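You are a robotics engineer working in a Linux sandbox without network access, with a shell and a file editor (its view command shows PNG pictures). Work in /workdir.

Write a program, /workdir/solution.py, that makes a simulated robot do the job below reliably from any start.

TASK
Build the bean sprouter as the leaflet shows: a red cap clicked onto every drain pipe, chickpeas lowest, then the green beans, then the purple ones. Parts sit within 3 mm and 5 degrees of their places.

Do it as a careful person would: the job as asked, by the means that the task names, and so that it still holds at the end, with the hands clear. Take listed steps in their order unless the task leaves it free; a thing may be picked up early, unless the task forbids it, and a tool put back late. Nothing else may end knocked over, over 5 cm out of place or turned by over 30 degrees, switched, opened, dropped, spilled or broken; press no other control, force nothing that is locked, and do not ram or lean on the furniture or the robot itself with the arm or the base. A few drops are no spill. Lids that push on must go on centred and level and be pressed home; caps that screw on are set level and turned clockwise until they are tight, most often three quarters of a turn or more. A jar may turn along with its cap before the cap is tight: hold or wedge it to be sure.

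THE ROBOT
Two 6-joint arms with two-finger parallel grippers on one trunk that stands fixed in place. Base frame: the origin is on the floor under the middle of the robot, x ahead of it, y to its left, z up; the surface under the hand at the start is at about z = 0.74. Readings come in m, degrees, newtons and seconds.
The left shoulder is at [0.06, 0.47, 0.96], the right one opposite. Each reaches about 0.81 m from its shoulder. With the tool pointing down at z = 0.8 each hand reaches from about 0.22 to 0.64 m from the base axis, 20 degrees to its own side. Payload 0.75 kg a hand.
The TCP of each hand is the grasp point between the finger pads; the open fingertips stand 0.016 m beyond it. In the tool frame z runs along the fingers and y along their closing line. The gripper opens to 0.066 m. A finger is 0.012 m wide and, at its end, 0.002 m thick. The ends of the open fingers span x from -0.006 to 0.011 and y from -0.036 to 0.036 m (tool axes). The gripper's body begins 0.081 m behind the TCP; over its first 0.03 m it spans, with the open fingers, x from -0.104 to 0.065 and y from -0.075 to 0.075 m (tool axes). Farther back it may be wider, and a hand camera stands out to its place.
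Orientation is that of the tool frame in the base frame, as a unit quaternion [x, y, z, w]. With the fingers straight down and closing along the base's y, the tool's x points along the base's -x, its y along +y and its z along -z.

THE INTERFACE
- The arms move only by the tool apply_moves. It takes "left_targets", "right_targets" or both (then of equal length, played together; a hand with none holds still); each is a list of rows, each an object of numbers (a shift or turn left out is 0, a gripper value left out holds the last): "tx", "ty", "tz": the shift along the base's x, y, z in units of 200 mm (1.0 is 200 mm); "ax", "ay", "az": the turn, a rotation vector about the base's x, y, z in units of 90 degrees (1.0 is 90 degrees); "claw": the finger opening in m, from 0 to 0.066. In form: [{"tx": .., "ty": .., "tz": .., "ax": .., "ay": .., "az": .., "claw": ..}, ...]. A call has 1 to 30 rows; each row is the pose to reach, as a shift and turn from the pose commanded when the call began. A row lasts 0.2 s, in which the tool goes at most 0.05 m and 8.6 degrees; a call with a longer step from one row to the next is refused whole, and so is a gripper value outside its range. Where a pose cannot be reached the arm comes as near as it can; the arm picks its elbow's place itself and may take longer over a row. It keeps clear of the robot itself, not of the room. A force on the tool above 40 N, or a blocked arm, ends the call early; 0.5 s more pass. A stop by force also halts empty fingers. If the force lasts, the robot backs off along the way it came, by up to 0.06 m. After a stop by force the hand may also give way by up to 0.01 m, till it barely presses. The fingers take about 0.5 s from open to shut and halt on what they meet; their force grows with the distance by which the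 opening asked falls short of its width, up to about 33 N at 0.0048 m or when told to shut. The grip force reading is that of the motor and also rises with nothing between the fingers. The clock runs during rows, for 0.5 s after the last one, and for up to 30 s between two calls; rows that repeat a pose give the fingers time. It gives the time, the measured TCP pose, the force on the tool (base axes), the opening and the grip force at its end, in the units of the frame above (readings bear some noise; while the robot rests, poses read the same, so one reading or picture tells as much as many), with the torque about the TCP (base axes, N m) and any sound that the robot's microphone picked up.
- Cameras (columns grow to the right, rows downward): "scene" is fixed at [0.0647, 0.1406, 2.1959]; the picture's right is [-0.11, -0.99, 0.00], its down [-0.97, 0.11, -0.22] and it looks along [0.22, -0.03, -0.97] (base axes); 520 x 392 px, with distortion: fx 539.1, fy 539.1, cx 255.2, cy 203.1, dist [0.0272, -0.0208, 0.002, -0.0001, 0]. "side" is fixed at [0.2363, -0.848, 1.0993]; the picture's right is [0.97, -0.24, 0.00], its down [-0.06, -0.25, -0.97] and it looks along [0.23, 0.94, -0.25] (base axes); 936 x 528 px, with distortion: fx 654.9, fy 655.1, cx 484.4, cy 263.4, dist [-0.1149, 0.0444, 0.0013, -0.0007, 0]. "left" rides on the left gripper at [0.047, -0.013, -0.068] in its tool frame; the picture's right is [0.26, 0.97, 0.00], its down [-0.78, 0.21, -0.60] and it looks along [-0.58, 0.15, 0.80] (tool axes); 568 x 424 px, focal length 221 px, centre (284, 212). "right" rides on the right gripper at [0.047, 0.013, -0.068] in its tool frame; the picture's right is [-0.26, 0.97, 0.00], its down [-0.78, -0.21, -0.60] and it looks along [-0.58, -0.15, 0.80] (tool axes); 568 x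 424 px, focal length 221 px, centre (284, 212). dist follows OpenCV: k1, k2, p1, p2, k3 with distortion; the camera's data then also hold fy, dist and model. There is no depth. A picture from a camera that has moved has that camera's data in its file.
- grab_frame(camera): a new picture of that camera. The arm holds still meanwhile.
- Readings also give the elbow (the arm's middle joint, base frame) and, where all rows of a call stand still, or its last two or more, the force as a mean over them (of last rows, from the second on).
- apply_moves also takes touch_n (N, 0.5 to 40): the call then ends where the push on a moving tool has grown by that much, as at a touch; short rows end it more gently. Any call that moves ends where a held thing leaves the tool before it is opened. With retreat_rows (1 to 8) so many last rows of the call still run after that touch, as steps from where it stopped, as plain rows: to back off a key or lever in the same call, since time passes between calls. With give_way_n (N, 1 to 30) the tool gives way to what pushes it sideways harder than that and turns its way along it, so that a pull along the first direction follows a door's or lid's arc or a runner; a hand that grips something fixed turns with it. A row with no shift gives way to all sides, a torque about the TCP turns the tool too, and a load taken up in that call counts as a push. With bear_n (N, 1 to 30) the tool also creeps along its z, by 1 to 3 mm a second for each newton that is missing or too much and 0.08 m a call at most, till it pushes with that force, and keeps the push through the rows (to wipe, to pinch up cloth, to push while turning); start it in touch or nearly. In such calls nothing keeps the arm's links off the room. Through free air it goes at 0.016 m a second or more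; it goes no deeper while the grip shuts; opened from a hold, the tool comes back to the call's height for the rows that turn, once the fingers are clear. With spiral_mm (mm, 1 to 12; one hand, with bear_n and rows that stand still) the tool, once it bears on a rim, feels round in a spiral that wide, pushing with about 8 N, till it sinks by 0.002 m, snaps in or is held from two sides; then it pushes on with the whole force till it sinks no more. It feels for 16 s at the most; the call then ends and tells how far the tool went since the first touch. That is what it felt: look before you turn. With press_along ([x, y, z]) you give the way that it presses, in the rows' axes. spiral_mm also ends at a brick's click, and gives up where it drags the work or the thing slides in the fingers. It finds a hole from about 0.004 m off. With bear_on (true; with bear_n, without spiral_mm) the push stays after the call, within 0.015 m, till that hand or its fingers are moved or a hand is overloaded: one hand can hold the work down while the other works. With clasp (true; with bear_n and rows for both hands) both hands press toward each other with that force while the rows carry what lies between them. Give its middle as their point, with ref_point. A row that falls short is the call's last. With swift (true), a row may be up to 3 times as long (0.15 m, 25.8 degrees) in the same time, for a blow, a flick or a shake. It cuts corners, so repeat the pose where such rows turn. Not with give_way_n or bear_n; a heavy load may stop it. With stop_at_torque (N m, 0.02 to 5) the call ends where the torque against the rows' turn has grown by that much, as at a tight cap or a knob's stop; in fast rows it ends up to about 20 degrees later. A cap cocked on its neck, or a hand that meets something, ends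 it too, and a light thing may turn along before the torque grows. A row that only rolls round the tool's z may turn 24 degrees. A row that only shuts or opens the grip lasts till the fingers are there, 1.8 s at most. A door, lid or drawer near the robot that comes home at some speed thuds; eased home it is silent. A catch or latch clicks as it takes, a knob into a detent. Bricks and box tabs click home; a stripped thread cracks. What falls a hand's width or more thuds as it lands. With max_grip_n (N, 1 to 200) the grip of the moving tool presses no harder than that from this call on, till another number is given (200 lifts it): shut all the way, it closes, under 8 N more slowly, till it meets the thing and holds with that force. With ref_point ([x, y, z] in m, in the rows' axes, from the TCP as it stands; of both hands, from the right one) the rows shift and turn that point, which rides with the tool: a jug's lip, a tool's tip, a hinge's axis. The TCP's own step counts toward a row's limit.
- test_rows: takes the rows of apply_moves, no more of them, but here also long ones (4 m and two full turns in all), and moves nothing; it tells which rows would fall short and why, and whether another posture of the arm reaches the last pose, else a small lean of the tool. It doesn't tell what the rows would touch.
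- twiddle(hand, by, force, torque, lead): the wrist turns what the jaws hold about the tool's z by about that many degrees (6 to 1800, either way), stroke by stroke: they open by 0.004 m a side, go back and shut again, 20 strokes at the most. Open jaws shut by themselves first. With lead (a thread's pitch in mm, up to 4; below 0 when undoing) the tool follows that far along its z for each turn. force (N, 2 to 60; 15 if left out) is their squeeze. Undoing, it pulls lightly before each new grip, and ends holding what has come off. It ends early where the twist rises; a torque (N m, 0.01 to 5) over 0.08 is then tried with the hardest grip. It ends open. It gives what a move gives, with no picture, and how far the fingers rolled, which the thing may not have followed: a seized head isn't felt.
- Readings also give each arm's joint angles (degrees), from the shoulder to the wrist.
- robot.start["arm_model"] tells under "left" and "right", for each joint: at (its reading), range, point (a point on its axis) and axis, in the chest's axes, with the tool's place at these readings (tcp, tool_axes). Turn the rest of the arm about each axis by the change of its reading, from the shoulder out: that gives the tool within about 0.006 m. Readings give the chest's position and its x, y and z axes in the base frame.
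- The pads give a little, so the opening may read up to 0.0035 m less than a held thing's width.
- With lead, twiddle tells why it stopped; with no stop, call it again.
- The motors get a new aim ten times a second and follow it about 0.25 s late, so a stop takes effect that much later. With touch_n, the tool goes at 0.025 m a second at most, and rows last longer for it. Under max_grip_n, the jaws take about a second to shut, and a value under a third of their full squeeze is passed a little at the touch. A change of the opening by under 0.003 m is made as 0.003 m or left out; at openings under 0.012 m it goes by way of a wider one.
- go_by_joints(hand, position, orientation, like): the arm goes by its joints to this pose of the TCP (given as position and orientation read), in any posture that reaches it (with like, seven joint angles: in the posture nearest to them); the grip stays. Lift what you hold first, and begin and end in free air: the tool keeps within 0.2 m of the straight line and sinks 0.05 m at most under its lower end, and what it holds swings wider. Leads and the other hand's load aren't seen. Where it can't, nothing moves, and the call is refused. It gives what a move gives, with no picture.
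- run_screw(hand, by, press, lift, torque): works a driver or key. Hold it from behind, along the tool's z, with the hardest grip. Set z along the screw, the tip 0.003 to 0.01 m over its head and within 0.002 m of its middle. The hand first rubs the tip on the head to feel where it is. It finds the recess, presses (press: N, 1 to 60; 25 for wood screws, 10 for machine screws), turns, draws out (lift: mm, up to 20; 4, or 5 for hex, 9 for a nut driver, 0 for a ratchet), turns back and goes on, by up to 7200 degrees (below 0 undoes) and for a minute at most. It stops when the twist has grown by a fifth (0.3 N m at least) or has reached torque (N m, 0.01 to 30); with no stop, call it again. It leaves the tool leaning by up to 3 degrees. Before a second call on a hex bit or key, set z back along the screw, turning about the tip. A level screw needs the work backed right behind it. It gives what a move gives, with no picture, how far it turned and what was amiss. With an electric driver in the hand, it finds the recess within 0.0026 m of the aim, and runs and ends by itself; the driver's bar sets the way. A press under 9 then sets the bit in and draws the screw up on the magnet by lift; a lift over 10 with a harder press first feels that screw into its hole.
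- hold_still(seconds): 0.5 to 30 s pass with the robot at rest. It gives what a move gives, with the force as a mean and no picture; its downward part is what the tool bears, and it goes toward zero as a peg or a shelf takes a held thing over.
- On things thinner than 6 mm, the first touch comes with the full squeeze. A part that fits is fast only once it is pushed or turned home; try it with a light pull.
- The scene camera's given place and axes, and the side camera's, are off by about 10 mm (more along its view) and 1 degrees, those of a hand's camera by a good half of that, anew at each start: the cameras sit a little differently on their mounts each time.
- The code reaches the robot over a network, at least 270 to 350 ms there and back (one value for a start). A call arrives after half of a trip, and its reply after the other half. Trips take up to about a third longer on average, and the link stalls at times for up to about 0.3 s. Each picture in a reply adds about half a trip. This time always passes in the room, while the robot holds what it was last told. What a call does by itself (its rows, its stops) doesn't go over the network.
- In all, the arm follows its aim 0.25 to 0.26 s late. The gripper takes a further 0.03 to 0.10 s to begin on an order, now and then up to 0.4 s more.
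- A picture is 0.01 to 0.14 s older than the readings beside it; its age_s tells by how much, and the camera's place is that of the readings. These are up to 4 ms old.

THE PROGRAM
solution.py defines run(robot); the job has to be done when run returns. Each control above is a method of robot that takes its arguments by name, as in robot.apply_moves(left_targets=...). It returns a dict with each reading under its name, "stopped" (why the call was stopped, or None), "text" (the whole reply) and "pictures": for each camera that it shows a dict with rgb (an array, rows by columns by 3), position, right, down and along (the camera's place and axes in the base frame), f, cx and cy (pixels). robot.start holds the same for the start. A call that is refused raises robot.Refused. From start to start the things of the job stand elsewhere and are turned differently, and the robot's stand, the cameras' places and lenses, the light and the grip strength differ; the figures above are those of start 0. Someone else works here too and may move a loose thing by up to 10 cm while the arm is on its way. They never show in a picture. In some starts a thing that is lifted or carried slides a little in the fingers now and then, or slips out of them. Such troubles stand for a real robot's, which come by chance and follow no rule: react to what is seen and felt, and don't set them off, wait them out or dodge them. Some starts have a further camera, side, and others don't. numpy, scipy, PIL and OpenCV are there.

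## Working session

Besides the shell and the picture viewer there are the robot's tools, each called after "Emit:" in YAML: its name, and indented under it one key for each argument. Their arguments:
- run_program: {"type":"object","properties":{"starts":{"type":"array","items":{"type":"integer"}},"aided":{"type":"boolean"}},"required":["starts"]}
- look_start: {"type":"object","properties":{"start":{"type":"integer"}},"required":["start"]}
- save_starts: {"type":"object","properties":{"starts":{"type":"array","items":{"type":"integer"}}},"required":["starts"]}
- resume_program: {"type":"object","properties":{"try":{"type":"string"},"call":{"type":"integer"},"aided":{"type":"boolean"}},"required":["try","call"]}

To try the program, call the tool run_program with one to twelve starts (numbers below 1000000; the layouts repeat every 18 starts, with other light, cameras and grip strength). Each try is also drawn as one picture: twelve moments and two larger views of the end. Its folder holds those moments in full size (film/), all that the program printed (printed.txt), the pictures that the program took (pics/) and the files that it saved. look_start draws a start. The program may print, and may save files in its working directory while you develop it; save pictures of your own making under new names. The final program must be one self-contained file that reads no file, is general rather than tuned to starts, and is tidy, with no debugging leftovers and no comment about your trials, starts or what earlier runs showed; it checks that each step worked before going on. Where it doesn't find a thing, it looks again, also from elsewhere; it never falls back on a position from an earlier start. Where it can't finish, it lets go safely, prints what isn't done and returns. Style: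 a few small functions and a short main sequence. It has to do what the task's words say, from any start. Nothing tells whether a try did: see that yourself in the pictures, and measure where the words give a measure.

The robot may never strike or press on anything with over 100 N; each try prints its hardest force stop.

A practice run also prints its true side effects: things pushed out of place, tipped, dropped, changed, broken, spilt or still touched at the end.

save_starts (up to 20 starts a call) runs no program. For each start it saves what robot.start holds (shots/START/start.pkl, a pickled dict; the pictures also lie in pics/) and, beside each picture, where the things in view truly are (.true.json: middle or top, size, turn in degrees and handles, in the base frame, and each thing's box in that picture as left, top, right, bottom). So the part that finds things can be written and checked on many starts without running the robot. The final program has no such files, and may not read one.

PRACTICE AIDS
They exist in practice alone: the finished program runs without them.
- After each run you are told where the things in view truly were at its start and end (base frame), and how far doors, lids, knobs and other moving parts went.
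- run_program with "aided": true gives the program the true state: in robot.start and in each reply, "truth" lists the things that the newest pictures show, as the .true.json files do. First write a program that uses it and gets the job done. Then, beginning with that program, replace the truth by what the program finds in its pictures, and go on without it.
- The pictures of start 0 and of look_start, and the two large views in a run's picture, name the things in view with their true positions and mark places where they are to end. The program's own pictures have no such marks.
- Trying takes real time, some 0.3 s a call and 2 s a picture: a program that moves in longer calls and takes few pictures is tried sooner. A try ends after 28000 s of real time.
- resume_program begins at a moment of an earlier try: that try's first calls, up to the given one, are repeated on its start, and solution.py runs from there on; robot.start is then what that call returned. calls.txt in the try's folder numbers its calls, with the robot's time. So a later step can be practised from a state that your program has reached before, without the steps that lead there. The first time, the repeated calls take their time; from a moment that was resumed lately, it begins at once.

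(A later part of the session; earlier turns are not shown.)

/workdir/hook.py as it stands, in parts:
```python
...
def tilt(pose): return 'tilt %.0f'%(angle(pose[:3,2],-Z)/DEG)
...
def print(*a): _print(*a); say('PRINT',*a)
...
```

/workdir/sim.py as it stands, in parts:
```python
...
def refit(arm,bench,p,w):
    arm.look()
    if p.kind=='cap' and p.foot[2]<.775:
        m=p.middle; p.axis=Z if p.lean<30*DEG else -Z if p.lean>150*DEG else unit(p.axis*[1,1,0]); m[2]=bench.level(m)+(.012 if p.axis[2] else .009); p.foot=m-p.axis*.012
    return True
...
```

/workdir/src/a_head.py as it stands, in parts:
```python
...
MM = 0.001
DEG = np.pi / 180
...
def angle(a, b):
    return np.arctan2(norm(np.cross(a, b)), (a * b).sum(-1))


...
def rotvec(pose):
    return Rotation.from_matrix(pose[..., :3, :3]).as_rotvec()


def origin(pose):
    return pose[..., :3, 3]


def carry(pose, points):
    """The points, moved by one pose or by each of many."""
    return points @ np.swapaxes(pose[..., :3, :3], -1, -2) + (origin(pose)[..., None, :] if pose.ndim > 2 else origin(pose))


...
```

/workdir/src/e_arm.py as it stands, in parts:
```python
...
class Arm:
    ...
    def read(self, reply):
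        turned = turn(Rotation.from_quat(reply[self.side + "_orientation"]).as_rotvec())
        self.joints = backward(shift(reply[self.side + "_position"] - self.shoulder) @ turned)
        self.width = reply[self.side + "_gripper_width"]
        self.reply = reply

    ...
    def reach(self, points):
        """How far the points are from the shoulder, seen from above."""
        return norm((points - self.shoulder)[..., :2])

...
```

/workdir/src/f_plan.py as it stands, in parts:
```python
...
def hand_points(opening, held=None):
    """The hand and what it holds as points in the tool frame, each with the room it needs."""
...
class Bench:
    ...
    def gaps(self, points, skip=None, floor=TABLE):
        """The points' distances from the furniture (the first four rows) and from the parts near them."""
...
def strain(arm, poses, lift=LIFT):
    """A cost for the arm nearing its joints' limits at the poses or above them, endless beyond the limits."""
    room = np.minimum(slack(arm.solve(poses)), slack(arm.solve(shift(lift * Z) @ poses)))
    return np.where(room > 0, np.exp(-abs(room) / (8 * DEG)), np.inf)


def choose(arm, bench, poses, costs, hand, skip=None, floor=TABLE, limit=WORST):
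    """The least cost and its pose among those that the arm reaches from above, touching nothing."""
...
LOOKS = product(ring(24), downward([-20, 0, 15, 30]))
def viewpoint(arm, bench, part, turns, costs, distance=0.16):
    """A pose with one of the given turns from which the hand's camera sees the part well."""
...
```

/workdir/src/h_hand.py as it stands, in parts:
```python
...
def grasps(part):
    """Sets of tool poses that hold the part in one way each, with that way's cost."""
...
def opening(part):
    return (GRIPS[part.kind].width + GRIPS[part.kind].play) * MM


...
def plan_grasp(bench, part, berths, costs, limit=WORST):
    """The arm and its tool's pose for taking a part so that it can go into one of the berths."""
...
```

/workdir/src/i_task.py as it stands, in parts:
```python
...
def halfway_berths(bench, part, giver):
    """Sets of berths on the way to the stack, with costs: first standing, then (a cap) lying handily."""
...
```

```bash
cd /workdir; cat src/g_look.py src/h_hand.py src/i_task.py
```

```text
# ---------------------------------------------------------------- looking and calibrating

FLAWS = np.r_[[3 * DEG] * 6, [6 * MM] * 3, [0.6 * DEG] * 3, [10 * MM] * 3]
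SCENE_FLAWS = np.r_[[12 * MM] * 3, [1 * DEG] * 3]
ATTITUDES = ((0, 0), (0, 25), (-80, 0), (80, 0), (40, 30), (-40, 30),
             (130, 15), (-130, 15), (0, -20), (0, 0), (60, 15), (-60, 15))
GOOD, FAIR = 0.45, 0.35


def displacement(flaws):
    return shift(flaws[:3]) @ turn(flaws[3:])


def scene_view(bench):
    for arm in bench.arms:
        put_away(arm, bench)
    picture = bench.robot.grab_frame(camera="scene")["pictures"]["scene"]
    return View(picture, camera_pose(picture) @ displacement(bench.scene_flaws)).balanced()


def sighting_misfit(arm, flaws, places, sightings):
    """How far the marks' places and upright axes are from where the arm saw them, in their usual errors."""
    marks, joints, ends = (np.array(column) for column in zip(*sightings))
    cameras = arm.camera(joints, flaws)
    middles, axes = np.einsum("nij,nkj->kni", cameras[:, :3, :3], ends)
    off = np.c_[(middles + origin(cameras) - places[marks]) / (0.6 * MM), axes[:, :2] / (0.5 * DEG)]
    return off * 0.16 / norm(ends[:, :1])


def adjust(bench, scene, spotted, places, sightings):
    """Fits the flaws of both arms and of the scene camera to the sightings; gives the marks' places."""
    usual = np.r_[FLAWS, FLAWS, SCENE_FLAWS, [50 * MM, 50 * MM, 1.5 * MM] * len(places)]

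    def unpack(values):
        left, right, camera, moves = np.split(values * usual, [15, 30, 36])
        return (left, right), camera, spotted + moves.reshape(-1, 3)

    def misfit(values):
        flaws, camera, places = unpack(values)
        offs = [scene.pixels(carry(inv(scene.pose @ displacement(camera)), places)) - scene.project(spotted)]
        offs += [sighting_misfit(arm, own, places, sightings[arm])
                 for arm, own in zip(bench.arms, flaws) if sightings[arm]]
        offs = [off / (1 + (off ** 2).mean(1, keepdims=True) / 4) ** 0.3 for off in offs]
        return np.concatenate([off.ravel() for off in offs] + [values])

    start = np.concatenate([arm.flaws for arm in bench.arms] + [bench.scene_flaws, (places - spotted).ravel()])
    flaws, bench.scene_flaws, places = unpack(least_squares(misfit, start / usual, ftol=1e-4).x)
    bench.arms[0].flaws, bench.arms[1].flaws = flaws
    return places


def sight(arm, bench, mark, attitude, within):
    """Fits a mark from a pose near the given yaw and tilt; gives the fit in the camera's frame, or None."""
    ahead = mark.foot - arm.shoulder
    wanted = spin(Z, np.arctan2(ahead[1], ahead[0]) + attitude[0] * DEG) @ downward(attitude[1])
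    goal = viewpoint(arm, bench, mark, LOOKS, 1.5 * norm(rotvec(LOOKS @ inv(wanted))), 0.17)
    if goal is None:
        return None
    travel(arm, bench, goal)
    view = arm.look()
    fit = find_round(view, mark, within, 6 * DEG)
    return fit.moved(inv(view.pose)) if fit.quality > GOOD else None


def calibrate(bench, scene):
    """Looks at the opaque round parts from many sides to learn where the hands truly are."""
    marks = [part for part in bench.loose if part.shape.tints]
    places = spotted = np.array([mark.middle for mark in marks])
    sightings = {arm: [] for arm in bench.arms}
    for arm, seen in sightings.items():
        near = np.argsort([arm.reach(mark.foot) - 0.2 * (mark.kind == "base") for mark in marks])[:3]
        for index, attitude in zip(np.resize(near, 30), ATTITUDES * 2):
            mark = marks[index].moved(shift(places[index] - spotted[index]))
            fit = len(seen) < len(ATTITUDES) and sight(arm, bench, mark, attitude, 0.02 + 0.06 / (1 + len(seen)))
            if fit:
                seen.append((index, arm.joints, [fit.middle, fit.axis]))
                places = adjust(bench, scene, spotted, places, sightings)
        if len(seen) < 6:
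            raise Failed(f"the {arm.side} camera does not make out the parts")
        arm.doubt = 0.012


def refit(arm, bench, part, within):
    """Fits the part in a new picture from where the hand is; tells whether it is there."""
    view = arm.look()
    if part.kind == "cap":
        fit = find_cap(view, part.middle, within + 10 * MM, bench.levels(part.middle))
    elif within > 0.01:
        fit = find_round(view, part, within, 7 * DEG)
    else:
        fit = fit_round(view, part, (within, 3 * MM, 3 * DEG))
    if fit is None or fit.quality < GOOD:
        return False
    part.foot, part.axis, part.quality = fit.foot, fit.axis, fit.quality
    return True


def locate(bench, part, within, arm=None):
    """Looks at the part with a hand's camera, if need be from several sides; tells whether it is there."""
    arm = arm or min(bench.arms, key=lambda arm: arm.reach(part.foot))
    arm.claw, costs = OPEN, 0.3 * angle(LOOKS[:, :3, 2], -Z)
    for distance in (0.13, 0.16) if part.kind == "cap" else (0.16, 0.2):
        travel(arm, bench, viewpoint(arm, bench, part, LOOKS, costs, distance))
        if refit(arm, bench, part, within):
            return True
        costs = costs + (norm(rotvec(LOOKS @ inv(arm.pose))) < 60 * DEG)
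    return False


# ---------------------------------------------------------------- picking and placing

@dataclass
class Grip:
    """Where a part is pinched (r, z), how far from the fingertips, and how thick it is there, in mm."""
    r: float
    z: float
    pad: float
    width: float
    play: float


WALL, HUB = Grip(54.5, 32, 12, 3, 24), Grip(0, 23, 6, 30, 14)
GRIPS = {"base": WALL, "tier": WALL, "tank": WALL, "chickpeas": HUB, "green beans": HUB, "purple beans": HUB,
         "lid": Grip(0, 29, 8, 26, 16), "cap": Grip(0, 16, 7, 18, 12)}


def grasps(part):
    """Sets of tool poses that hold the part in one way each, with that way's cost."""
    grip, frames = GRIPS[part.kind], part.frame @ ring(36)
    tilts = [0, 10, -10, 20, -20, 28, -28, 35, -35, 42, -42, 47]
    if part.kind == "cap" and part.lean > 30 * DEG:
        lying = part.lean < 150 * DEG
        grip = Grip(0, 13, 4.5, 18, 12) if lying else Grip(0, 10, 6, 18, 12)
        upright = part.frame @ shift(grip.z * MM * Z) @ spin(Y, -part.lean)
        frames = upright @ ring(2 if lying else 24) @ shift(-grip.z * MM * Z)
    for tilt in tilts:
        hold = downward(tilt) @ shift((grip.pad * MM - TIP) * Z)
        for side in ring(2 if grip.r else 1):
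            poses = frames @ shift(np.array([0, grip.r, grip.z]) * MM) @ side @ hold
            for same in poses[:, None] if len(poses) == 2 else [poses]:
                yield same, (tilt / 35) ** 2


def opening(part):
    return (GRIPS[part.kind].width + GRIPS[part.kind].play) * MM


def plan_landing(arm, bench, held, berths, costs, skip=None, limit=WORST):
    """The least cost and the tool's pose for setting a held part into one of the berths."""
    return choose(arm, bench, berths @ inv(held.frame), costs, hand_points(opening(held)), skip, limit=limit)


def plan_grasp(bench, part, berths, costs, limit=WORST):
    """The arm and its tool's pose for taking a part so that it can go into one of the berths."""
    best = None, None
    for arm in sorted(bench.arms, key=lambda arm: arm.reach(part.foot)):
        for poses, cost in grasps(part) if arm.reach(part.foot) < 0.85 else ():
            cost, pose = choose(arm, bench, poses, cost, hand_points(opening(part)), part, limit=limit)
            if cost < limit:
                cost += plan_landing(arm, bench, part.moved(inv(pose)), berths, costs, part, limit - cost)[0]
            if cost < limit:
                limit, best = cost, (arm, pose)
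    return best


def gripping(arm):
    return arm.held is not None and 0.2 < arm.width / (GRIPS[arm.held.kind].width * MM) < 2


def measure_held(arm, view, doubt):
    """Finds how the part sits in the fingers; gives it as it stands in the room."""
    guess = arm.held.moved(arm.pose)
    for spread in (doubt, 3 * doubt) if gripping(arm) else ():
        if guess.kind == "cap":
            fit = fit_cap(view, cap_edge(view, guess.middle), guess, np.r_[[spread] * 3, [spread / 0.02] * 2])[0]
        else:
            fit = fit_round(view, guess, (spread, spread, spread / 0.06))
        if fit.quality > FAIR:
            arm.held = fit.moved(inv(arm.pose))
            return fit
    raise Failed(f"the {guess.kind} is not in the hand")


def pick(arm, bench, part, pose):
    """Checks from above that the part is still there, takes it with the tool at the pose and lifts it."""
    arm.claw, planned = OPEN, replace(part)
    travel(arm, bench, shift(LIFT * Z) @ pose)
    if not refit(arm, bench, part, 3 * MM) or angle(part.axis, planned.axis) > 20 * DEG:
        raise Failed(f"the {part.kind} has moved")
    arm.claw, pose = opening(part), planned.onto(part) @ pose
    arm.slide(shift(0.02 * Z) @ pose)
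    arm.settle(shift(0.02 * Z) @ pose, 2.5 * MM)
    arm.slide(pose, 6 * MM)
    if origin(arm.pose)[2] > origin(pose)[2] + 5 * MM:
        raise Failed(f"the fingers do not get down to the {part.kind}")
    arm.settle(pose, 1.5 * MM)
    arm.grip(0.0)
    arm.held = part.moved(inv(arm.pose))
    bench.loose.remove(part)
    arm.slide(shift(LIFT * Z) @ arm.pose)
    measure_held(arm, arm.look(), 3 * MM)


def hover(arm, bench, berths, costs, height):
    """Brings the held part to a height over one of the berths; gives the tool's pose for the berth."""
    pose = plan_landing(arm, bench, arm.held, berths, costs)[1]
    if pose is None:
        raise Failed(f"no room to set the {arm.held.kind} down")
    berth = arm.held.moved(pose)
    travel(arm, bench, shift((height + 0.04) * Z) @ pose)
    arm.slide(shift((height + 0.012) * Z) @ pose)
    measure_held(arm, arm.look(), 1 * MM)
    pose = arm.held.moved(pose).onto(berth) @ pose
    arm.slide(shift(height * Z) @ pose)
    return pose


def release(arm, bench):
    """Opens the fingers and draws them up; gives the part where it should now be."""
    part, arm.held = arm.held.moved(arm.pose), None
    bench.loose.append(part)
    arm.grip(opening(part))
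    arm.slide(shift(LIFT * Z) @ arm.pose)
    return part


# ---------------------------------------------------------------- the job

STEPS = ["base", "tier", "cap", "chickpeas", "tier", "cap", "green beans",
         "tier", "cap", "purple beans", "tank", "cap", "lid"]
ON_RIM = {"base": 39, "tier": 37, "tank": 38}
INSIDE = {"cap": 4, "chickpeas": 9, "green beans": 9, "purple beans": 9}
ENTRY = {"base": 0, "cap": 15, "chickpeas": 19, "green beans": 19, "purple beans": 19}


def flat_spots(bench, part, room):
    """Places where the part stands flat on the table or a board, with some room around it."""
    spots, radius = flat_grid((0.26, -0.5), (0.6, 0.5), 0.005).reshape(-1, 3), part.shape.radius * MM
    spots[:, 2] = bench.level(spots)
    near_edge = origin(np.mean(bench.boards, 0))[0] - BOARD_HALF[0]
    free = (abs(bench.over_boards(spots)) > radius + 0.015) & (spots[:, 0] > near_edge + radius - 0.025)
    free &= norm(spots[:, None] - bench.pegs).min(1) > radius + 0.025
    for other in bench.loose + bench.stack:
        if other is not part:
            free &= norm((spots - other.middle)[:, :2]) > radius + other.shape.radius * MM + room
    return spots[free]


def seat_for(bench, part):
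    """Where the part is to end: the base where both arms reach it best, the others on the stack."""
    if part.kind != "base":
        rise = INSIDE.get(part.kind, ON_RIM[bench.bowl.kind])
        return Part(part.kind, bench.bowl.foot + rise * MM * Z, Z)
    spots = np.r_[flat_spots(bench, part, 0.012), [part.foot]]
    spots = spots[spots[:, 2] < TABLE + 6 * MM]
    return Part("base", spots[np.max([arm.reach(spots) for arm in bench.arms], 0).argmin()], Z)


def seated(part, seat):
    across, along = norm((part.middle - seat.middle)[:2]), abs(part.middle - seat.middle)[2]
    if part.kind == "base":
        return across < 0.02 and part.lean < 3 * DEG
    if part.kind == "cap":
        return across < 3 * MM and part.lean < 10 * DEG
    return across < 2.5 * MM and along < 3 * MM and part.lean < 2.2 * DEG


def resting(kind, leans):
    """Poses in which a part that leans by these angles hangs just over a spot."""
    shape, leans = SHAPES[kind], np.array(leans) * DEG
    heights = shape.height / 2 * abs(np.cos(leans)) + shape.radius * abs(np.sin(leans)) + 0.5
    return shift(np.outer(heights * MM, Z)) @ spin(Y, leans) @ shift(-shape.height / 2 * MM * Z)


def halfway_spots(bench, part, giver):
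    """A few free spots, as poses, that suit the giving arm and the one that goes on to the stack; with costs."""
    goal = bench.stack[0].foot if bench.stack else part.foot * X
    taker = min(bench.arms, key=lambda arm: max(arm.reach(goal), 0.62) + 0.001 * (arm is not giver))
    spots = flat_spots(bench, part, 0.03)
    room = np.min([other.distance(spots) for other in bench.loose + bench.stack if other is not part], 0)
    costs = ((taker.reach(spots) - 0.42) / 0.2) ** 2 + (giver.reach(spots) / 0.6) ** 8 + np.exp(1.5 - room / 0.04)
    chosen = []
    for index in np.argsort(costs):
        if len(chosen) < 6 and all(norm(spots[index] - spots[other]) > 0.05 for other in chosen):
            chosen.append(index)
    return product(shift(spots[chosen]), ring(24)), np.repeat(costs[chosen] - costs.min(), 24) / 2


def halfway_berths(bench, part, giver):
    """Sets of berths on the way to the stack, with costs: first standing, then (a cap) lying handily."""
    spots, costs = halfway_spots(bench, part, giver)
    leans = np.array([0, 8, 16] if part.kind == "cap" else [0])
    yield product(spots, resting(part.kind, leans), ring(2)), np.add.outer(costs, (leans / 14) ** 2).repeat(2)
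    if part.kind == "cap":
        holds = product(spots, shift(0.015 * Z), [downward(40), spin(Z, np.pi) @ downward(-40)])
        ease = strain(giver, holds) + bench.crowding(holds, hand_points(opening(part)), part)
        costs, leans = costs + 2 * ease.reshape(-1, 2).min(1), np.array([90, 105, 120])
        berths = product(spots, spin(Z, np.pi), resting("cap", leans), ring(2))
        yield berths, np.add.outer(costs, ((leans - 90) / 25) ** 2).repeat(2)


def set_aside(arm, bench, berths, costs):
    pose = hover(arm, bench, berths, costs, 8 * MM)
    arm.slide(pose, 4 * MM, learn=False)
    return release(arm, bench)


def relay(bench, part):
    """Moves the part to a free spot: a cap onto its mouth, or else so that it can be stood up next."""
    giver = min(bench.arms, key=lambda arm: arm.reach(part.foot))
    for berths, costs in halfway_berths(bench, part, giver):
        arm, pose = plan_grasp(bench, part, berths, costs)
        if arm:
            pick(arm, bench, part, pose)
            return arm, set_aside(arm, bench, berths, costs)
    raise Failed(f"no way to take the {part.kind}")


def sight_stack(arm, bench, seat):
    """Sees the held part and the stack's top in one picture, and puts the stack where it is seen."""
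    bowl, pose = bench.bowl, plan_landing(arm, bench, arm.held, seat.frame @ ring(36), 0)[1]
    attitude = arm.pose if pose is None else pose
    turns = spin(Z, np.array([0, 15, -15, 30, -30]) * DEG) @ shift(-origin(attitude)) @ attitude
    travel(arm, bench, viewpoint(arm, bench, bowl, turns, np.array([0, 0.5, 0.5, 1, 1]), 0.17))
    view = arm.look()
    held = measure_held(arm, view, 1.5 * MM)
    for spread in (3 * MM, 8 * MM):
        fit = fit_round(view, bowl, (spread, 1.5 * MM, 1 * DEG), held)
        if fit.quality > FAIR:
            move = (fit.top - bowl.top) * [1, 1, 0]
            for part in bench.stack + [seat]:
                part.foot = part.foot + move
            return
    raise Failed("the stack is not where it was")


def mount(arm, bench, seat):
    """Lowers the held part into its seat and lets go; a cap is pushed until it clicks."""
    if bench.stack:
        sight_stack(arm, bench, seat)
    height = (ENTRY.get(seat.kind, 7) + 3) * MM
    pose = hover(arm, bench, seat.frame @ ring(36), 0, height)
    arm.settle(shift(height * Z) @ pose, 0.8 * MM)
    arm.snapped = False
    arm.slide(pose, 3 * MM, learn=False)
    for force in (12, 18, 22) if seat.kind == "cap" else ():
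        if not arm.snapped:
            arm.press(pose, force)
    return release(arm, bench)


def press_home(arm, bench, cap):
    """Presses on the cap's top with the shut fingers until it clicks."""
    tilts = np.array([0, 10, -10, 20, -20, 30, -30])
    tips = downward(tilts) @ shift(np.outer(np.sign(tilts) * -4 * MM, X) - TIP * Z)
    poses = product(shift(cap.top + 2 * MM * Z), ring(24), tips)
    pose = choose(arm, bench, poses, np.tile((tilts / 20) ** 2, 24), hand_points(0), cap)[1]
    arm.claw = 0.0
    travel(arm, bench, None if pose is None else shift(0.04 * Z) @ pose)
    arm.settle(shift(6 * MM * Z) @ pose, 1 * MM)
    arm.slide(pose, 3 * MM, learn=False)
    for force in (25, 35, 45, 55):
        if not arm.snapped:
            arm.press(shift(-2 * MM * Z) @ pose, force)
    arm.slide(shift(LIFT * Z) @ arm.pose)


def install(bench, part):
    """Moves the part, by way of free spots where it must, until it is seen in its seat."""
    arm, seat = None, seat_for(bench, part)
    for _ in range(7):
        if seated(part, seat):
            break
        limit = WORST if part.kind != "cap" else 2 if part.lean < 10 * DEG else 0
        arm, pose = plan_grasp(bench, part, seat.frame @ ring(36), 0, limit)
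        if arm:
            pick(arm, bench, part, pose)
            part = mount(arm, bench, seat)
            there = locate(bench, part, 4 * MM, arm) or locate(bench, part, 0.04, arm)
        else:
            arm, part = relay(bench, part)
            there = locate(bench, part, 0.04)
        if not there:
            raise Failed(f"the {part.kind} is not where it was set down")
    else:
        raise Failed(f"the {part.kind} does not sit in its place")
    if part.kind == "cap" and not (arm and arm.snapped):
        arm = min(bench.arms, key=lambda arm: arm.reach(part.foot))
        arm.snapped = False
        press_home(arm, bench, part)
    bench.loose.remove(part)
    bench.stack.append(replace(seat, foot=np.r_[part.top[:2], TABLE]) if part.kind == "base" else seat)


def overviews(bench):
    """Pictures of the table: two from the scene camera, then some from high over each side."""
    yield from (scene_view(bench) for _ in range(2))
    for arm in bench.arms:
        for x in (0.3, 0.42):
            travel(arm, bench, shift([x, 0.27 * arm.sign, 1.03]) @ downward(0))
            yield arm.look()


def find(bench, kind, attempt):
    """A loose part of the kind, seen from close by; each attempt prefers another one."""
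    for number, view in enumerate(overviews(bench)):
        spotted = spot_parts(view, bench, STEPS[len(bench.stack):] if view.joints is None else [kind])
        bench.loose = spotted if view.joints is None else bench.loose + spotted
        middle = origin(np.mean(bench.boards, 0))
        parts = sorted((part for part in spotted if part.kind == kind),
                       key=lambda part: norm(part.foot - middle) - part.quality)
        for part in np.roll(parts, -attempt)[:number + 1]:
            if locate(bench, part, 0.03):
                return part
            bench.loose.remove(part)
    raise Failed(f"no {kind} is to be found")


def let_go(arm, bench):
    """After trouble: draws the hand up, sets down what it still holds and opens it."""
    with suppress(Failed):
        if arm.held and not gripping(arm):
            arm.held = None
        if not arm.held:
            arm.grip(min(arm.width + 0.012, OPEN))
        arm.slide(shift(0.04 * Z) @ arm.pose)
    if arm.held:
        with suppress(Failed):
            for berths, costs in halfway_berths(bench, arm.held.moved(arm.pose), arm):
                if arm.held and plan_landing(arm, bench, arm.held, berths, costs)[1] is not None:
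                    set_aside(arm, bench, berths, costs)
    arm.held = None


def add(bench, kind):
    """Adds a part of the kind to the stack, starting over when something goes wrong."""
    for attempt in range(6):
        try:
            return install(bench, find(bench, kind, attempt))
        except Failed as trouble:
            print(f"{kind}: {trouble}")
            for arm in bench.arms:
                if not arm.parked:
                    let_go(arm, bench)
    raise Failed(f"the {kind} could not be put in")


def get_ready(bench):
    for arm in bench.arms:
        arm.park()
    scene = scene_view(bench)
    bench.boards = list(find_boards(scene))
    bench.loose = spot_parts(scene, bench, STEPS)
    calibrate(bench, scene)
    scene.pose = scene.pose @ displacement(bench.scene_flaws)
    bench.boards = list(find_boards(scene))
    bench.loose = spot_parts(scene, bench, STEPS)


def run(robot):
    bench = Bench(robot)
    try:
        get_ready(bench)
        for kind in STEPS:
            add(bench, kind)
        for arm in bench.arms:
            put_away(arm, bench)
    except (Failed, robot.Refused) as trouble:
        print(f"Stopped, as {trouble}. Not done: {', '.join(STEPS[len(bench.stack):])}.")
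```

```bash
cd /workdir; cat sim.py; echo ------; cat hook.py; echo -----; cat dev.py; echo ----; cat build.py; echo ----; cat t10.py t11.py
```

```text
"""kinematic dry run with perfect vision: python3 sim.py layout [seed] [-v]"""
exec(open('dev.py').read()); LOG.append({})
def world(k,rng):
    T=json.load(open(f'shots/{k}/pics/000_scene.true.json'))['things']
    more=json.load(open(f'shots/{k+18}/pics/000_scene.true.json'))['things']+sum([load(d)['log'][0]['truth'] for d in glob.glob('runs/013_*') if int(d.split('start')[1])%18==k],[])
    for t in more:
        if not any(u['name']==t['name'] and np.allclose(u['centre'],t['centre'],atol=.01) for u in T): T.append(t)
    boards=[shift(t['centre'])@spin(Z,(t['yaw']+90)*DEG) for t in T if 'board' in t['name']]; parts=[]
    for t in T:
        if t['name'] in NAMES:
            if t['name']=='siphon cap': t['yaw']=rng.uniform(0,360); t.setdefault('tilt',90)
            p=tpart(t)
            if p.kind=='tier' and t.get('tilt',0)>3: a=(spin(Z,70*DEG)@spin(Y,t['tilt']*DEG))[:3,2]; p=Part('tier',p.middle-a*.022,a)
            parts.append(p)
    return boards,parts
class Rob:
    class Refused(Exception): pass
    def __init__(s,k): s.start=pickle.load(open(f'shots/{k}/start.pkl','rb')); s.r=dict(s.start); s.n=0; s.t=0; s.P={h:shift(s.start[h+'_position'])@turn(Rotation.from_quat(s.start[h+'_orientation']).as_rotvec()) for h in('left','right')}; s.worst=9
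    def rep(s):
        s.n+=1; s.t+=.85
        for h in s.P: s.r[h+'_position']=origin(s.P[h]).tolist(); s.r[h+'_orientation']=Rotation.from_matrix(s.P[h][:3,:3]).as_quat().tolist()
        return dict(s.r,heard='snap')
    def go_by_joints(s,hand,position,orientation,like): s.P[hand]=shift(position)@turn(Rotation.from_quat(orientation).as_rotvec()); return s.rep()
    def apply_moves(s,**kw):
        for h in s.P:
            if h+'_targets' in kw:
                P0=s.P[h].copy(); arm=[a for a in B.arms if a.side==h][0]; assert len(kw[h+'_targets'])<=30
                for r in kw[h+'_targets']:
                    P=turn(np.array([r['ax'],r['ay'],r['az']])*90*DEG)@P0; P[:3,3]=origin(P0)+.2*np.array([r['tx'],r['ty'],r['tz']]); d=inv(s.P[h])@P
                    assert norm(origin(d))<.05 and norm(rotvec(d))<8.6*DEG; s.P[h]=P; s.t+=.2
                    if norm(origin(d))>.014:
                        g=B.gaps(carry(P,hand_points(arm.claw,arm.held)[0])).min(1)
                        if g.min()<.006: print('  close',s.n,h,g.argmin(),g.min()/MM,[f.name for f in traceback.extract_stack()[-12:] if f.name!='g'][-7:-3])
                    if slack(backward(shift(-arm.shoulder)@P))<-4*DEG: print('  limit',backward(shift(-arm.shoulder)@P)/DEG)
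        return s.rep()
    def grab_frame(s,camera): s.n+=1; s.t+=2.4; return dict(pictures=s.start['pictures'])
FRICTION*=0; SAG*=0; STIFFNESS*=1e3
k=int(sys.argv[1]); rng=np.random.default_rng(int(sys.argv[2]) if len(sys.argv)>2 else 0); rob=Rob(k); B=Bench(rob); B.boards,B.loose=world(k,rng); NOTES=[]
def say(*a):
    if '-v' in sys.argv: print(*a)
    if 'plan' in a[0]: NOTES.append('%s:%s%s/%.1f'%(a[1][:3],a[3] and a[3][0],a[4] and a[4][5:],a[2]))
def dump(r): pass
def refit(arm,bench,p,w):
    arm.look()
    if p.kind=='cap' and p.foot[2]<.775:
        m=p.middle; p.axis=Z if p.lean<30*DEG else -Z if p.lean>150*DEG else unit(p.axis*[1,1,0]); m[2]=bench.level(m)+(.012 if p.axis[2] else .009); p.foot=m-p.axis*.012
    return True
def measure_held(arm,v,d): return arm.held.moved(arm.pose)
def gripping(arm): return arm.held is not None
def fit_round(view,g,*a): return replace(g,quality=1)
def scene_view(bench):
    for arm in bench.arms: put_away(arm,bench)
    return B.arms[0].views[0]
def spot_parts(view,bench,kinds): return list(bench.loose)
for a in B.arms: a.park(); a.doubt=.012
if '-i' in sys.argv: raise SystemExit
t0=time.time()
try:
    for kind in STEPS:
        if any(p.kind==kind for p in B.loose): add(B,kind)
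        else: print('missing',kind); B.stack.append(seat_for(B,Part(kind,Z,Z)))
except Failed as e: print('FAILED',e)
print(k,'site',B.stack[0].foot[:2]/MM,'calls',rob.n,'time %.0f cpu %.0f'%(rob.t,time.time()-t0),' '.join(NOTES))
------
# dev only
import pickle, time, traceback, copy, sys
np.set_printoptions(linewidth=200,suppress=True,precision=1)
NAMES={'sprouter base':'base','sprouter tier':'tier','water tank':'tank','chickpea sieve':'chickpeas','mung bean sieve':'green beans','adzuki bean sieve':'purple beans','sprouter lid':'lid','siphon cap':'cap'}
LOG=[]; MOVES=[]; TRUTH=[None]; EXTRA={}; SNAP={}; TRACE=[]; SPY=[None]; T0=time.time()
def say(*a):
    s=SPY[0]; line='%d|%.0f '%((s.n,s.t) if s else (0,0))+' '.join('%.2f'%x if isinstance(x,(float,np.floating)) else str(x) for x in a); TRACE.append(line)
    if s: open('trace.txt','a').write(line+'\n')
def tpart(t):
    k=NAMES[t['name']]; c=np.array(t['centre']); tilt=t.get('tilt',0)
    if k=='cap' or tilt>3 or 'foot_top_z' not in t:
        a=(spin(Z,t.get('yaw',0)*DEG)@spin(Y,tilt*DEG))[:3,2] if k=='cap' else Z.copy()
        return Part(k,c-a*SHAPES[k].height*MM/2,a,tilt)
    return Part(k,c-Z*SHAPES[k].height*MM/2,Z.copy(),tilt)
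def true(p):
    c=[tpart(t) for t in TRUTH[0] or [] if NAMES.get(t['name'])==p.kind]
    c=min(c,key=lambda q:norm(q.middle-p.middle),default=None)
    return c if c and norm(c.middle-p.middle)<.12 else None
def vs(p):
    t=true(p); return '%s %s lean %.1f q %.2f'%(p.kind,(p.middle/MM).round(),p.lean/DEG,p.quality)+(' err %s tilt %d'%((p.middle-t.middle)/MM,t.quality) if t else '')
class Spy:
    def __init__(s,robot): s.robot=robot; s.start=robot.start; s.Refused=robot.Refused; s.n=0; s.t=0; s.tag=''; TRUTH[0]=robot.start.get('truth'); SPY[0]=s
    def __getattr__(s,name):
        def call(**kw):
            s.n+=1; r=getattr(s.robot,name)(**kw); s.t=r.get('t',s.t)
            if name=='grab_frame':
                p=dict(r['pictures'][kw['camera']]); p.pop('rgb')
                LOG.append(dict(n=s.n,cam=kw['camera'],pic=p,truth=r.get('truth'),tag='/'.join(f.name for f in traceback.extract_stack()[-8:] if f.name in('sight','locate','pick','hover','sight_stack','scene_view','overviews'))))
                TRUTH[0]=r.get('truth')
            else:
                odd=[l for l in r['text'].splitlines() if not l.startswith(('t:','left_','right_','chest','left joints','right joints','stops so far')) and 'joints allow' not in l]
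                if r.get('stopped') or odd: say('  !!',name,r.get('stopped'),odd)
            return r
        return call
def wrap(name,after,before=None,owner=None):
    f=getattr(owner,name) if owner else globals()[name]
    def g(*a,**k):
        t=time.process_time(); b=before(*a,**k) if before else None; r=f(*a,**k); after(r,b,time.process_time()-t,*a,**k); return r
    setattr(owner,name,g) if owner else globals().__setitem__(name,g)
def bare(p): return p and dict(p.__dict__)
def tilt(pose): return 'tilt %.0f'%(angle(pose[:3,2],-Z)/DEG)
def off(arm,pose): return '%s %s'%((origin(arm.pose)-origin(pose))/MM,rotvec(arm.pose@inv(pose))/DEG)
def rel(bench,p):
    a,b=true(p),bench.stack and true(bench.bowl)
    return 'TRUE rel %s tilt %d'%((a.middle-b.middle-Z*(a.shape.height-b.shape.height)*MM/2)/MM,a.quality) if a and b else ''
wrap('follow',lambda r,b,t,s,path,learn=True:MOVES.append(dict(n=s.robot.n,side=s.side,q0=b[0],path=path,lag=b[1],q=s.joints.copy(),learn=learn,held=s.held and s.held.kind,force=s.reply[s.side+'_force'])),lambda s,*a,**k:(s.joints.copy(),s.lag.copy()),Arm)
wrap('look',lambda v,b,t,s:LOG[-1].update(joints=v.joints,pose=v.pose,held=bare(s.held),tool=s.pose),None,Arm)
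wrap('settle',lambda r,b,t,s,goal,w:say('   settle',s.robot.n-b,off(s,goal)),lambda s,*a:s.robot.n,Arm)
wrap('press',lambda r,b,t,s,goal,f:say('   press',f,off(s,goal),s.snapped,s.width/MM),None,Arm)
wrap('grip',lambda r,b,t,s,o:say('   grip',o/MM,s.width/MM),None,Arm)
wrap('sight',lambda r,b,t,arm,bench,m,att,w:say(' sight',arm.side,att,r and vs(r.moved(arm.camera(arm.joints))),r and (r.moved(arm.camera(arm.joints)).middle-m.middle)/MM,'cpu',t))
def cal(places,b,t,bench,scene,spotted,p0,S):
    EXTRA['cal']=dict(spotted=spotted,places=places,S={a.side:s for a,s in S.items()})
    if sum(map(len,S.values()))%12==0: say(' adjust cpu',t,[(a.flaws/FLAWS,np.sqrt((sighting_misfit(a,a.flaws,places,S[a])**2).mean(0))) for a in bench.arms if S[a]],bench.scene_flaws/SCENE_FLAWS)
wrap('adjust',cal)
def refitted(r,b,t,arm,bench,p,w): LOG[-1].update(guess=b,fit=bare(p),ok=r,within=w,levels=bench.levels(p.middle),below=bare(bench.stack and bench.bowl)); say('  refit',arm.side,r,vs(p),'moved',(p.foot-b['foot'])/MM,rel(bench,p) if bench.stack and norm((p.foot-bench.bowl.foot)[:2])<.05 else '','cpu',t)
wrap('refit',refitted,lambda arm,bench,p,w:bare(p))
wrap('measure_held',lambda f,b,t,arm,v,d:say('  held',vs(f),'shift',(f.middle-b.middle)@arm.pose[:3,:3]/MM,(f.axis-b.axis)@arm.pose[:3,:3]/DEG,'w',arm.width/MM),lambda arm,v,d:arm.held.moved(arm.pose))
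wrap('plan_grasp',lambda r,b,t,bench,p,*a:say('  plan',p.kind,t,r[0] and r[0].side,r[0] and tilt(r[1])))
wrap('sight_stack',lambda r,b,t,arm,bench,seat:(LOG[-1].update(guess=b,fit=bare(bench.bowl)),say('  stack',vs(bench.bowl),'moved',(bench.bowl.foot-b['foot'])/MM)),lambda arm,bench,seat:bare(bench.bowl))
wrap('hover',lambda r,b,t,arm,bench,*a:say('  hover',tilt(r),rel(bench,arm.held.moved(LOG[-1]['tool'])),'est',bench.stack and (arm.held.moved(LOG[-1]['tool']).middle-bench.bowl.middle-Z*(arm.held.shape.height-bench.bowl.shape.height)*MM/2)/MM))
wrap('release',lambda r,b,t,arm,bench:say('  release',b),lambda arm,bench:(arm.held.moved(arm.pose).foot/MM,bench.stack and (arm.held.moved(arm.pose).foot-bench.bowl.foot)/MM,'F',arm.reply[arm.side+'_force']))
def snap(bench,tag):
    SNAP[bench.robot.n]=pickle.dumps(dict(tag=tag,boards=bench.boards,scene_flaws=bench.scene_flaws,stack=[bare(p) for p in bench.stack],loose=[bare(p) for p in bench.loose],
        arms=[{k:(bare(v) if k=='held' else [(w.free,w.focal,w.centre) for w in v] if k=='views' else v) for k,v in a.__dict__.items() if k not in('robot','reply')} for a in bench.arms])); dump(bench.robot)
def restore(robot,folder,n):
    D=pickle.loads(pickle.load(open('/workdir/runs/'+folder+'/log.pkl','rb'))['snap'][n]); b=Bench.__new__(Bench); b.robot=robot; robot.n=n; b.arms=[]
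    b.boards,b.scene_flaws,b.stack,b.loose=D['boards'],D['scene_flaws'],[Part(**p) for p in D['stack']],[Part(**p) for p in D['loose']]
    for d in D['arms']:
        a=Arm.__new__(Arm); a.__dict__.update(d); a.robot=robot; a.held=a.held and Part(**a.held); a.reply=robot.start; vs_=[]
        for free,focal,centre in d['views']: v=View.__new__(View); v.free,v.focal,v.centre=free,focal,centre; vs_.append(v)
        a.views=vs_; b.arms.append(a)
    return b
wrap('add',lambda r,b,t,bench,k:say('DONE',k,'real %.0f'%(time.time()-T0)),lambda bench,k:(say('STEP',k),snap(bench,k)))
wrap('mount',lambda *a:0,lambda arm,bench,seat:snap(bench,'mount'))
def dump(spy): pickle.dump(dict(log=LOG,moves=MOVES,start={k:v for k,v in spy.start.items() if k!='pictures'},extra=EXTRA,snap=SNAP),open('log.pkl','wb'))
_print=print
def print(*a): _print(*a); say('PRINT',*a)
def devrun(f):
    def run(robot):
        spy=Spy(robot)
        try: f(spy)
        except Exception: print(traceback.format_exc()[-900:])
        dump(spy); print('calls',spy.n,'pics',len(LOG),'real %.0f'%(time.time()-T0))
    return run
run=devrun(run)
-----
import glob,pickle,json,sys,time
for f in sorted(glob.glob('/workdir/src/*.py'))+['/workdir/hook.py']: exec(compile(open(f).read(),f,'exec'))
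import builtins; print=builtins.print
from mont import mont
def load(d):
    D=pickle.load(open(d+'/log.pkl','rb'))
    for e in D['log']:
        if 'png' in e['pic']: e['pic']['rgb']=cv2.imdecode(e['pic'].pop('png'),1)
        e['dir']=d
    return D
def eview(e):
    if 'rgb' not in e['pic']: e['pic']['rgb']=cv2.imread('%s/pics/%03d_%s.png'%(e['dir'],e['n'],e['cam']))[:,:,::-1]
    return View(e['pic'],e['pose'] if 'pose' in e else camera_pose(e['pic']),e.get('joints'))
class Fake:
    def __init__(s,start): s.start=start
def draw(view,parts,scale=1,crop=None,points=None):
    im=cv2.resize(view.rgb[:,:,::-1].astype(np.uint8),None,fx=scale,fy=scale,interpolation=cv2.INTER_CUBIC)
    for p in parts:
        P=p.outline(40 if p.kind!='cap' else 16)[0]; uv=view.project(P); ok=~p.hides(P,view.eye) if p.kind!='cap' else np.ones(uv.shape[:2],bool)
        for u in uv[ok]: cv2.circle(im,tuple(np.clip((u+.5)*scale-.5,-99,9999).round().astype(int)),1,(255,0,255) if p.kind!='cap' else (0,255,0),-1)
    if points is not None:
        for u in view.project(points): cv2.circle(im,tuple(np.clip((u+.5)*scale-.5,-99,9999).round().astype(int)),1,(0,255,255),-1)
    if crop is not None: im=im[max(crop[1],0)*scale:crop[3]*scale,max(crop[0],0)*scale:crop[2]*scale]
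    return im
----
import glob,sys
s=''.join(open(f).read() for f in sorted(glob.glob('/workdir/src/*.py')))
for f in sys.argv[1:]: s+='\n\n'+open(f).read()
open('/workdir/solution.py','w').write(s); compile(s,'solution.py','exec'); print(len(s.splitlines()),'lines')
----
import sys; sys.argv=['','0','0','-i']
try: exec(open('sim.py').read())
except SystemExit: pass
for c in [p for p in B.loose if p.kind=='cap']:
    arm=min(B.arms,key=lambda a:a.reach(c.foot)); t=time.time(); g=viewpoint(arm,B,c,LOOKS,0.3*angle(LOOKS[:,:3,2],-Z),.13); print(c.middle/MM,c.axis*10,g is not None and origin(g)/MM,time.time()-t)
    for poses,cost in grasps(c):
        h=hand_points(opening(c)); print('   ',tilt(poses[0]),strain(arm,poses),((B.gaps(carry(poses,h[0]),c)-h[1]).min(-1)/MM).ravel().round(),arm.solve(poses)/DEG) if c.foot[0]<.27 else 0
from scn import *
ims=[]
S=list(scenes())
for z in (.80,.83,.86):
  for d,v,T in [S[i] for i in (0,5,6,7)]:
    im=top_view(v,flat_grid((-.05,-.7),(.3,.7),2.5*MM),z)[0]; im=(255*(im.clip(0,255)/255)**.6)[::-1,::-1,::-1].astype(np.uint8).copy()
    for x in (.1,.15,.2): cv2.line(im,(0,int((.3-x)/.0025)),(560,int((.3-x)/.0025)),(0,0,255),1)
    ims.append(im)
mont(ims,'v/m.png',4,.85)
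```

View /workdir/start0/pics/000_scene.png

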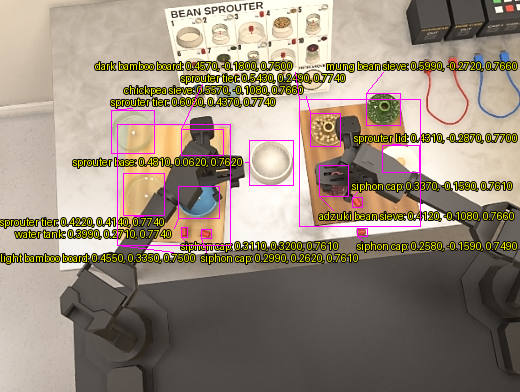

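```bash
cd /workdir; export OMP_NUM_THREADS=1 OPENBLAS_NUM_THREADS=1; cat > t10.py <<'E'
import sys; sys.argv=['',sys.argv[1],'0','-i']
try: exec(open('sim.py').read())
except SystemExit: pass
print([(p.kind,(p.middle/MM).round()) for p in B.loose])
print([ (origin(b)/MM, rotvec(b)/DEG) for b in B.boards])
for c in [p for p in B.loose if p.kind=='cap']:
    refit(B.arms[0],B,c,0)
    arm=min(B.arms,key=lambda a:a.reach(c.foot)); t=time.time(); g=viewpoint(arm,B,c,LOOKS,0.3*angle(LOOKS[:,:3,2],-Z),.13); print(c.middle/MM,c.axis*10,g is not None and origin(g)/MM,time.time()-t,arm.reach(c.foot))
    for poses,cost in list(grasps(c))[:8]:
        h=hand_points(opening(c)); print('   ',tilt(poses[0]),strain(arm,poses),((B.gaps(carry(poses,h[0]),c)-h[1]).min(-1)/MM).ravel().round(), choose(arm,B,poses,cost,h,c)[0])
    for berths,costs in halfway_berths(B,c,arm):
        print(len(berths),costs.min(),np.unique((origin(berths)/MM).round(-1),axis=0)[:3].tolist(),plan_grasp(B,c,berths,costs))
E
timeout 200 python3 t10.py 4 | cut -c1-220 | head -70
```

```text
[('base', array([571.,  56., 762.])), ('tier', array([589., 477., 770.])), ('chickpeas', array([ 551., -127.,  766.])), ('tier', array([557., 238., 774.])), ('green beans', array([ 586., -276.,  766.])), ('tier', array([
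[(array([ 457., -180.,  750.]), array([0., 0., 0.])), (array([457., 310., 750.]), array([0., 0., 0.]))]
[543. 366. 761.] [-6.5 -7.6  0. ] [545.7 380.9 827.5] 0.2977790832519531 0.4999146856183118
    tilt 0 [0.1] [ 15.   3. 101. 270.  28.  18.  21.] 0.2839461918507401
    tilt 0 [0.1] [ 15.   3.  98. 281.  33.  18.  21.  49.] 0.24543985739301596
    tilt 10 [0.1] [ 15.   3.  89. 287.  20.  26.  26.] 0.37408711200248745
    tilt 10 [0.] [ 15.   3. 112. 269.  43.  12.  16.  36.] 0.44284617331947035
    tilt 10 [0.] [ 15.   3. 112. 254.  34.  12.  16.  44.] 0.46631083223833913
    tilt 10 [0.1] [ 15.   3.  77. 294.  22.  26.  26.  64.] 0.3248946007559288
    tilt 20 [0.1] [ 14.   2.  74. 302.   7.  34.  33.] 0.922987266323428
    tilt 20 [0.] [ 14.   2. 118. 250.  49.   7.  13.  25.] 0.941512142039435
864 0.0 [[270.0, 40.0, 740.0], [270.0, 90.0, 740.0], [270.0, 140.0, 740.0]] (<__main__.Arm object at 0x7fd85fd47b60>, array([[ 0.6,  0.8,  0.2,  0.5],
       [ 0.7, -0.7,  0.3,  0.4],
       [ 0.3,  0. , -0.9,  0.8],
       [ 0. ,  0. ,  0. ,  1. ]]))
864 inf [[260.0, 30.0, 750.0], [260.0, 30.0, 760.0], [260.0, 40.0, 750.0]] (None, None)
[310. 309. 761.] [-1.2  9.9  0. ] [316.5 308.2 850.3] 0.19505739212036133 0.305193706022181
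    tilt 0 [0.1] [ 15.   3. 327.  48.  14.   6.] 0.7008991900867761
    tilt 0 [0.1] [ 15.   3. 327.  48.  14.   6.] 0.6583329161146385
    tilt 10 [0.] [ 15.   3. 323.  51.  19.   1.] 1.1041830146946006
    tilt 10 [0.2] [ 15.   3. 330.  46.  11.  10.] 0.7615893862900704
    tilt 10 [0.2] [ 15.   3. 330.  46.  11.  10.] 0.7743532967040456
    tilt 10 [0.] [ 15.   3. 323.  51.  19.   1.] 1.035542345011683
    tilt 20 [0.1] [ 14.   2. 318.  53.  25.  -4.] inf
    tilt 20 [0.3] [ 14.   2. 330.  44.   9.  15.] 1.0352575468330012
864 0.0 [[270.0, 40.0, 740.0], [270.0, 90.0, 740.0], [270.0, 140.0, 740.0]] (<__main__.Arm object at 0x7fd85fd47b60>, array([[ 0.1, -1. ,  0.1,  0.3],
       [-0.9, -0.1, -0.5,  0.3],
       [ 0.5,  0. , -0.9,  0.8],
       [ 0. ,  0. ,  0. ,  1. ]]))
864 inf [[260.0, 30.0, 750.0], [260.0, 30.0, 760.0], [260.0, 40.0, 750.0]] (None, None)
[ 332. -336.  749.] [9.7 2.5 0. ] [ 340.1 -335.4  837.8] 0.18123316764831543 0.29146579971361236
    tilt 0 [0.1] [  3.  -9. 280.  79.  21.  91.] inf
    tilt 0 [0.8] [  3.  -9. 304.  43.  21.  91.] inf
    tilt 10 [0.7] [  3.  -8. 307.  63.  27.  92.] inf
    tilt 10 [inf] [  3.  -9. 285.  62.  16.  82.] inf
    tilt 10 [0.] [  3.  -9. 253.  94.  16.  82.] inf
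    tilt 10 [0.7] [  3.  -8. 323.  26.  27.  92.] inf
    tilt 20 [inf] [  2.  -9. 328.  48.  32.] inf
    tilt 20 [inf] [  2. -10. 267.  84.  11.  37.] inf
864 0.0 [[360.0, -500.0, 740.0], [370.0, -500.0, 740.0], [410.0, -500.0, 740.0]] (None, None)
864 inf [[350.0, -510.0, 750.0], [350.0, -510.0, 760.0], [350.0, -500.0, 750.0]] (None, None)
[ 476. -340.  749.] [9.9 1.  0. ] [ 483.9 -341.5  837.8] 0.1855175495147705 0.42408297232905895
    tilt 0 [0.] [  3.  -7. 136. 226.  38.  14.] inf
    tilt 0 [0.8] [  3.  -7. 162. 180.  38.  14.] inf
    tilt 10 [0.1] [  3.  -7. 164. 208.  46.  11.] inf
    tilt 10 [inf] [  3.  -7. 143. 207.  30.  16.] inf
    tilt 10 [0.] [  3.  -7. 109. 241.  32.  16.] inf
    tilt 10 [0.5] [  3.  -7. 183. 156.  46.  11.] inf
    tilt 20 [0.6] [  2.  -6. 187. 169.  56.   9.  37.] inf
    tilt 20 [inf] [  2.  -6. 125. 230.  15.  19.] inf
864 0.0 [[410.0, -500.0, 740.0], [420.0, -500.0, 740.0], [440.0, -460.0, 740.0]] (None, None)
864 inf [[400.0, -510.0, 750.0], [400.0, -510.0, 760.0], [400.0, -500.0, 750.0]] (None, None)
```

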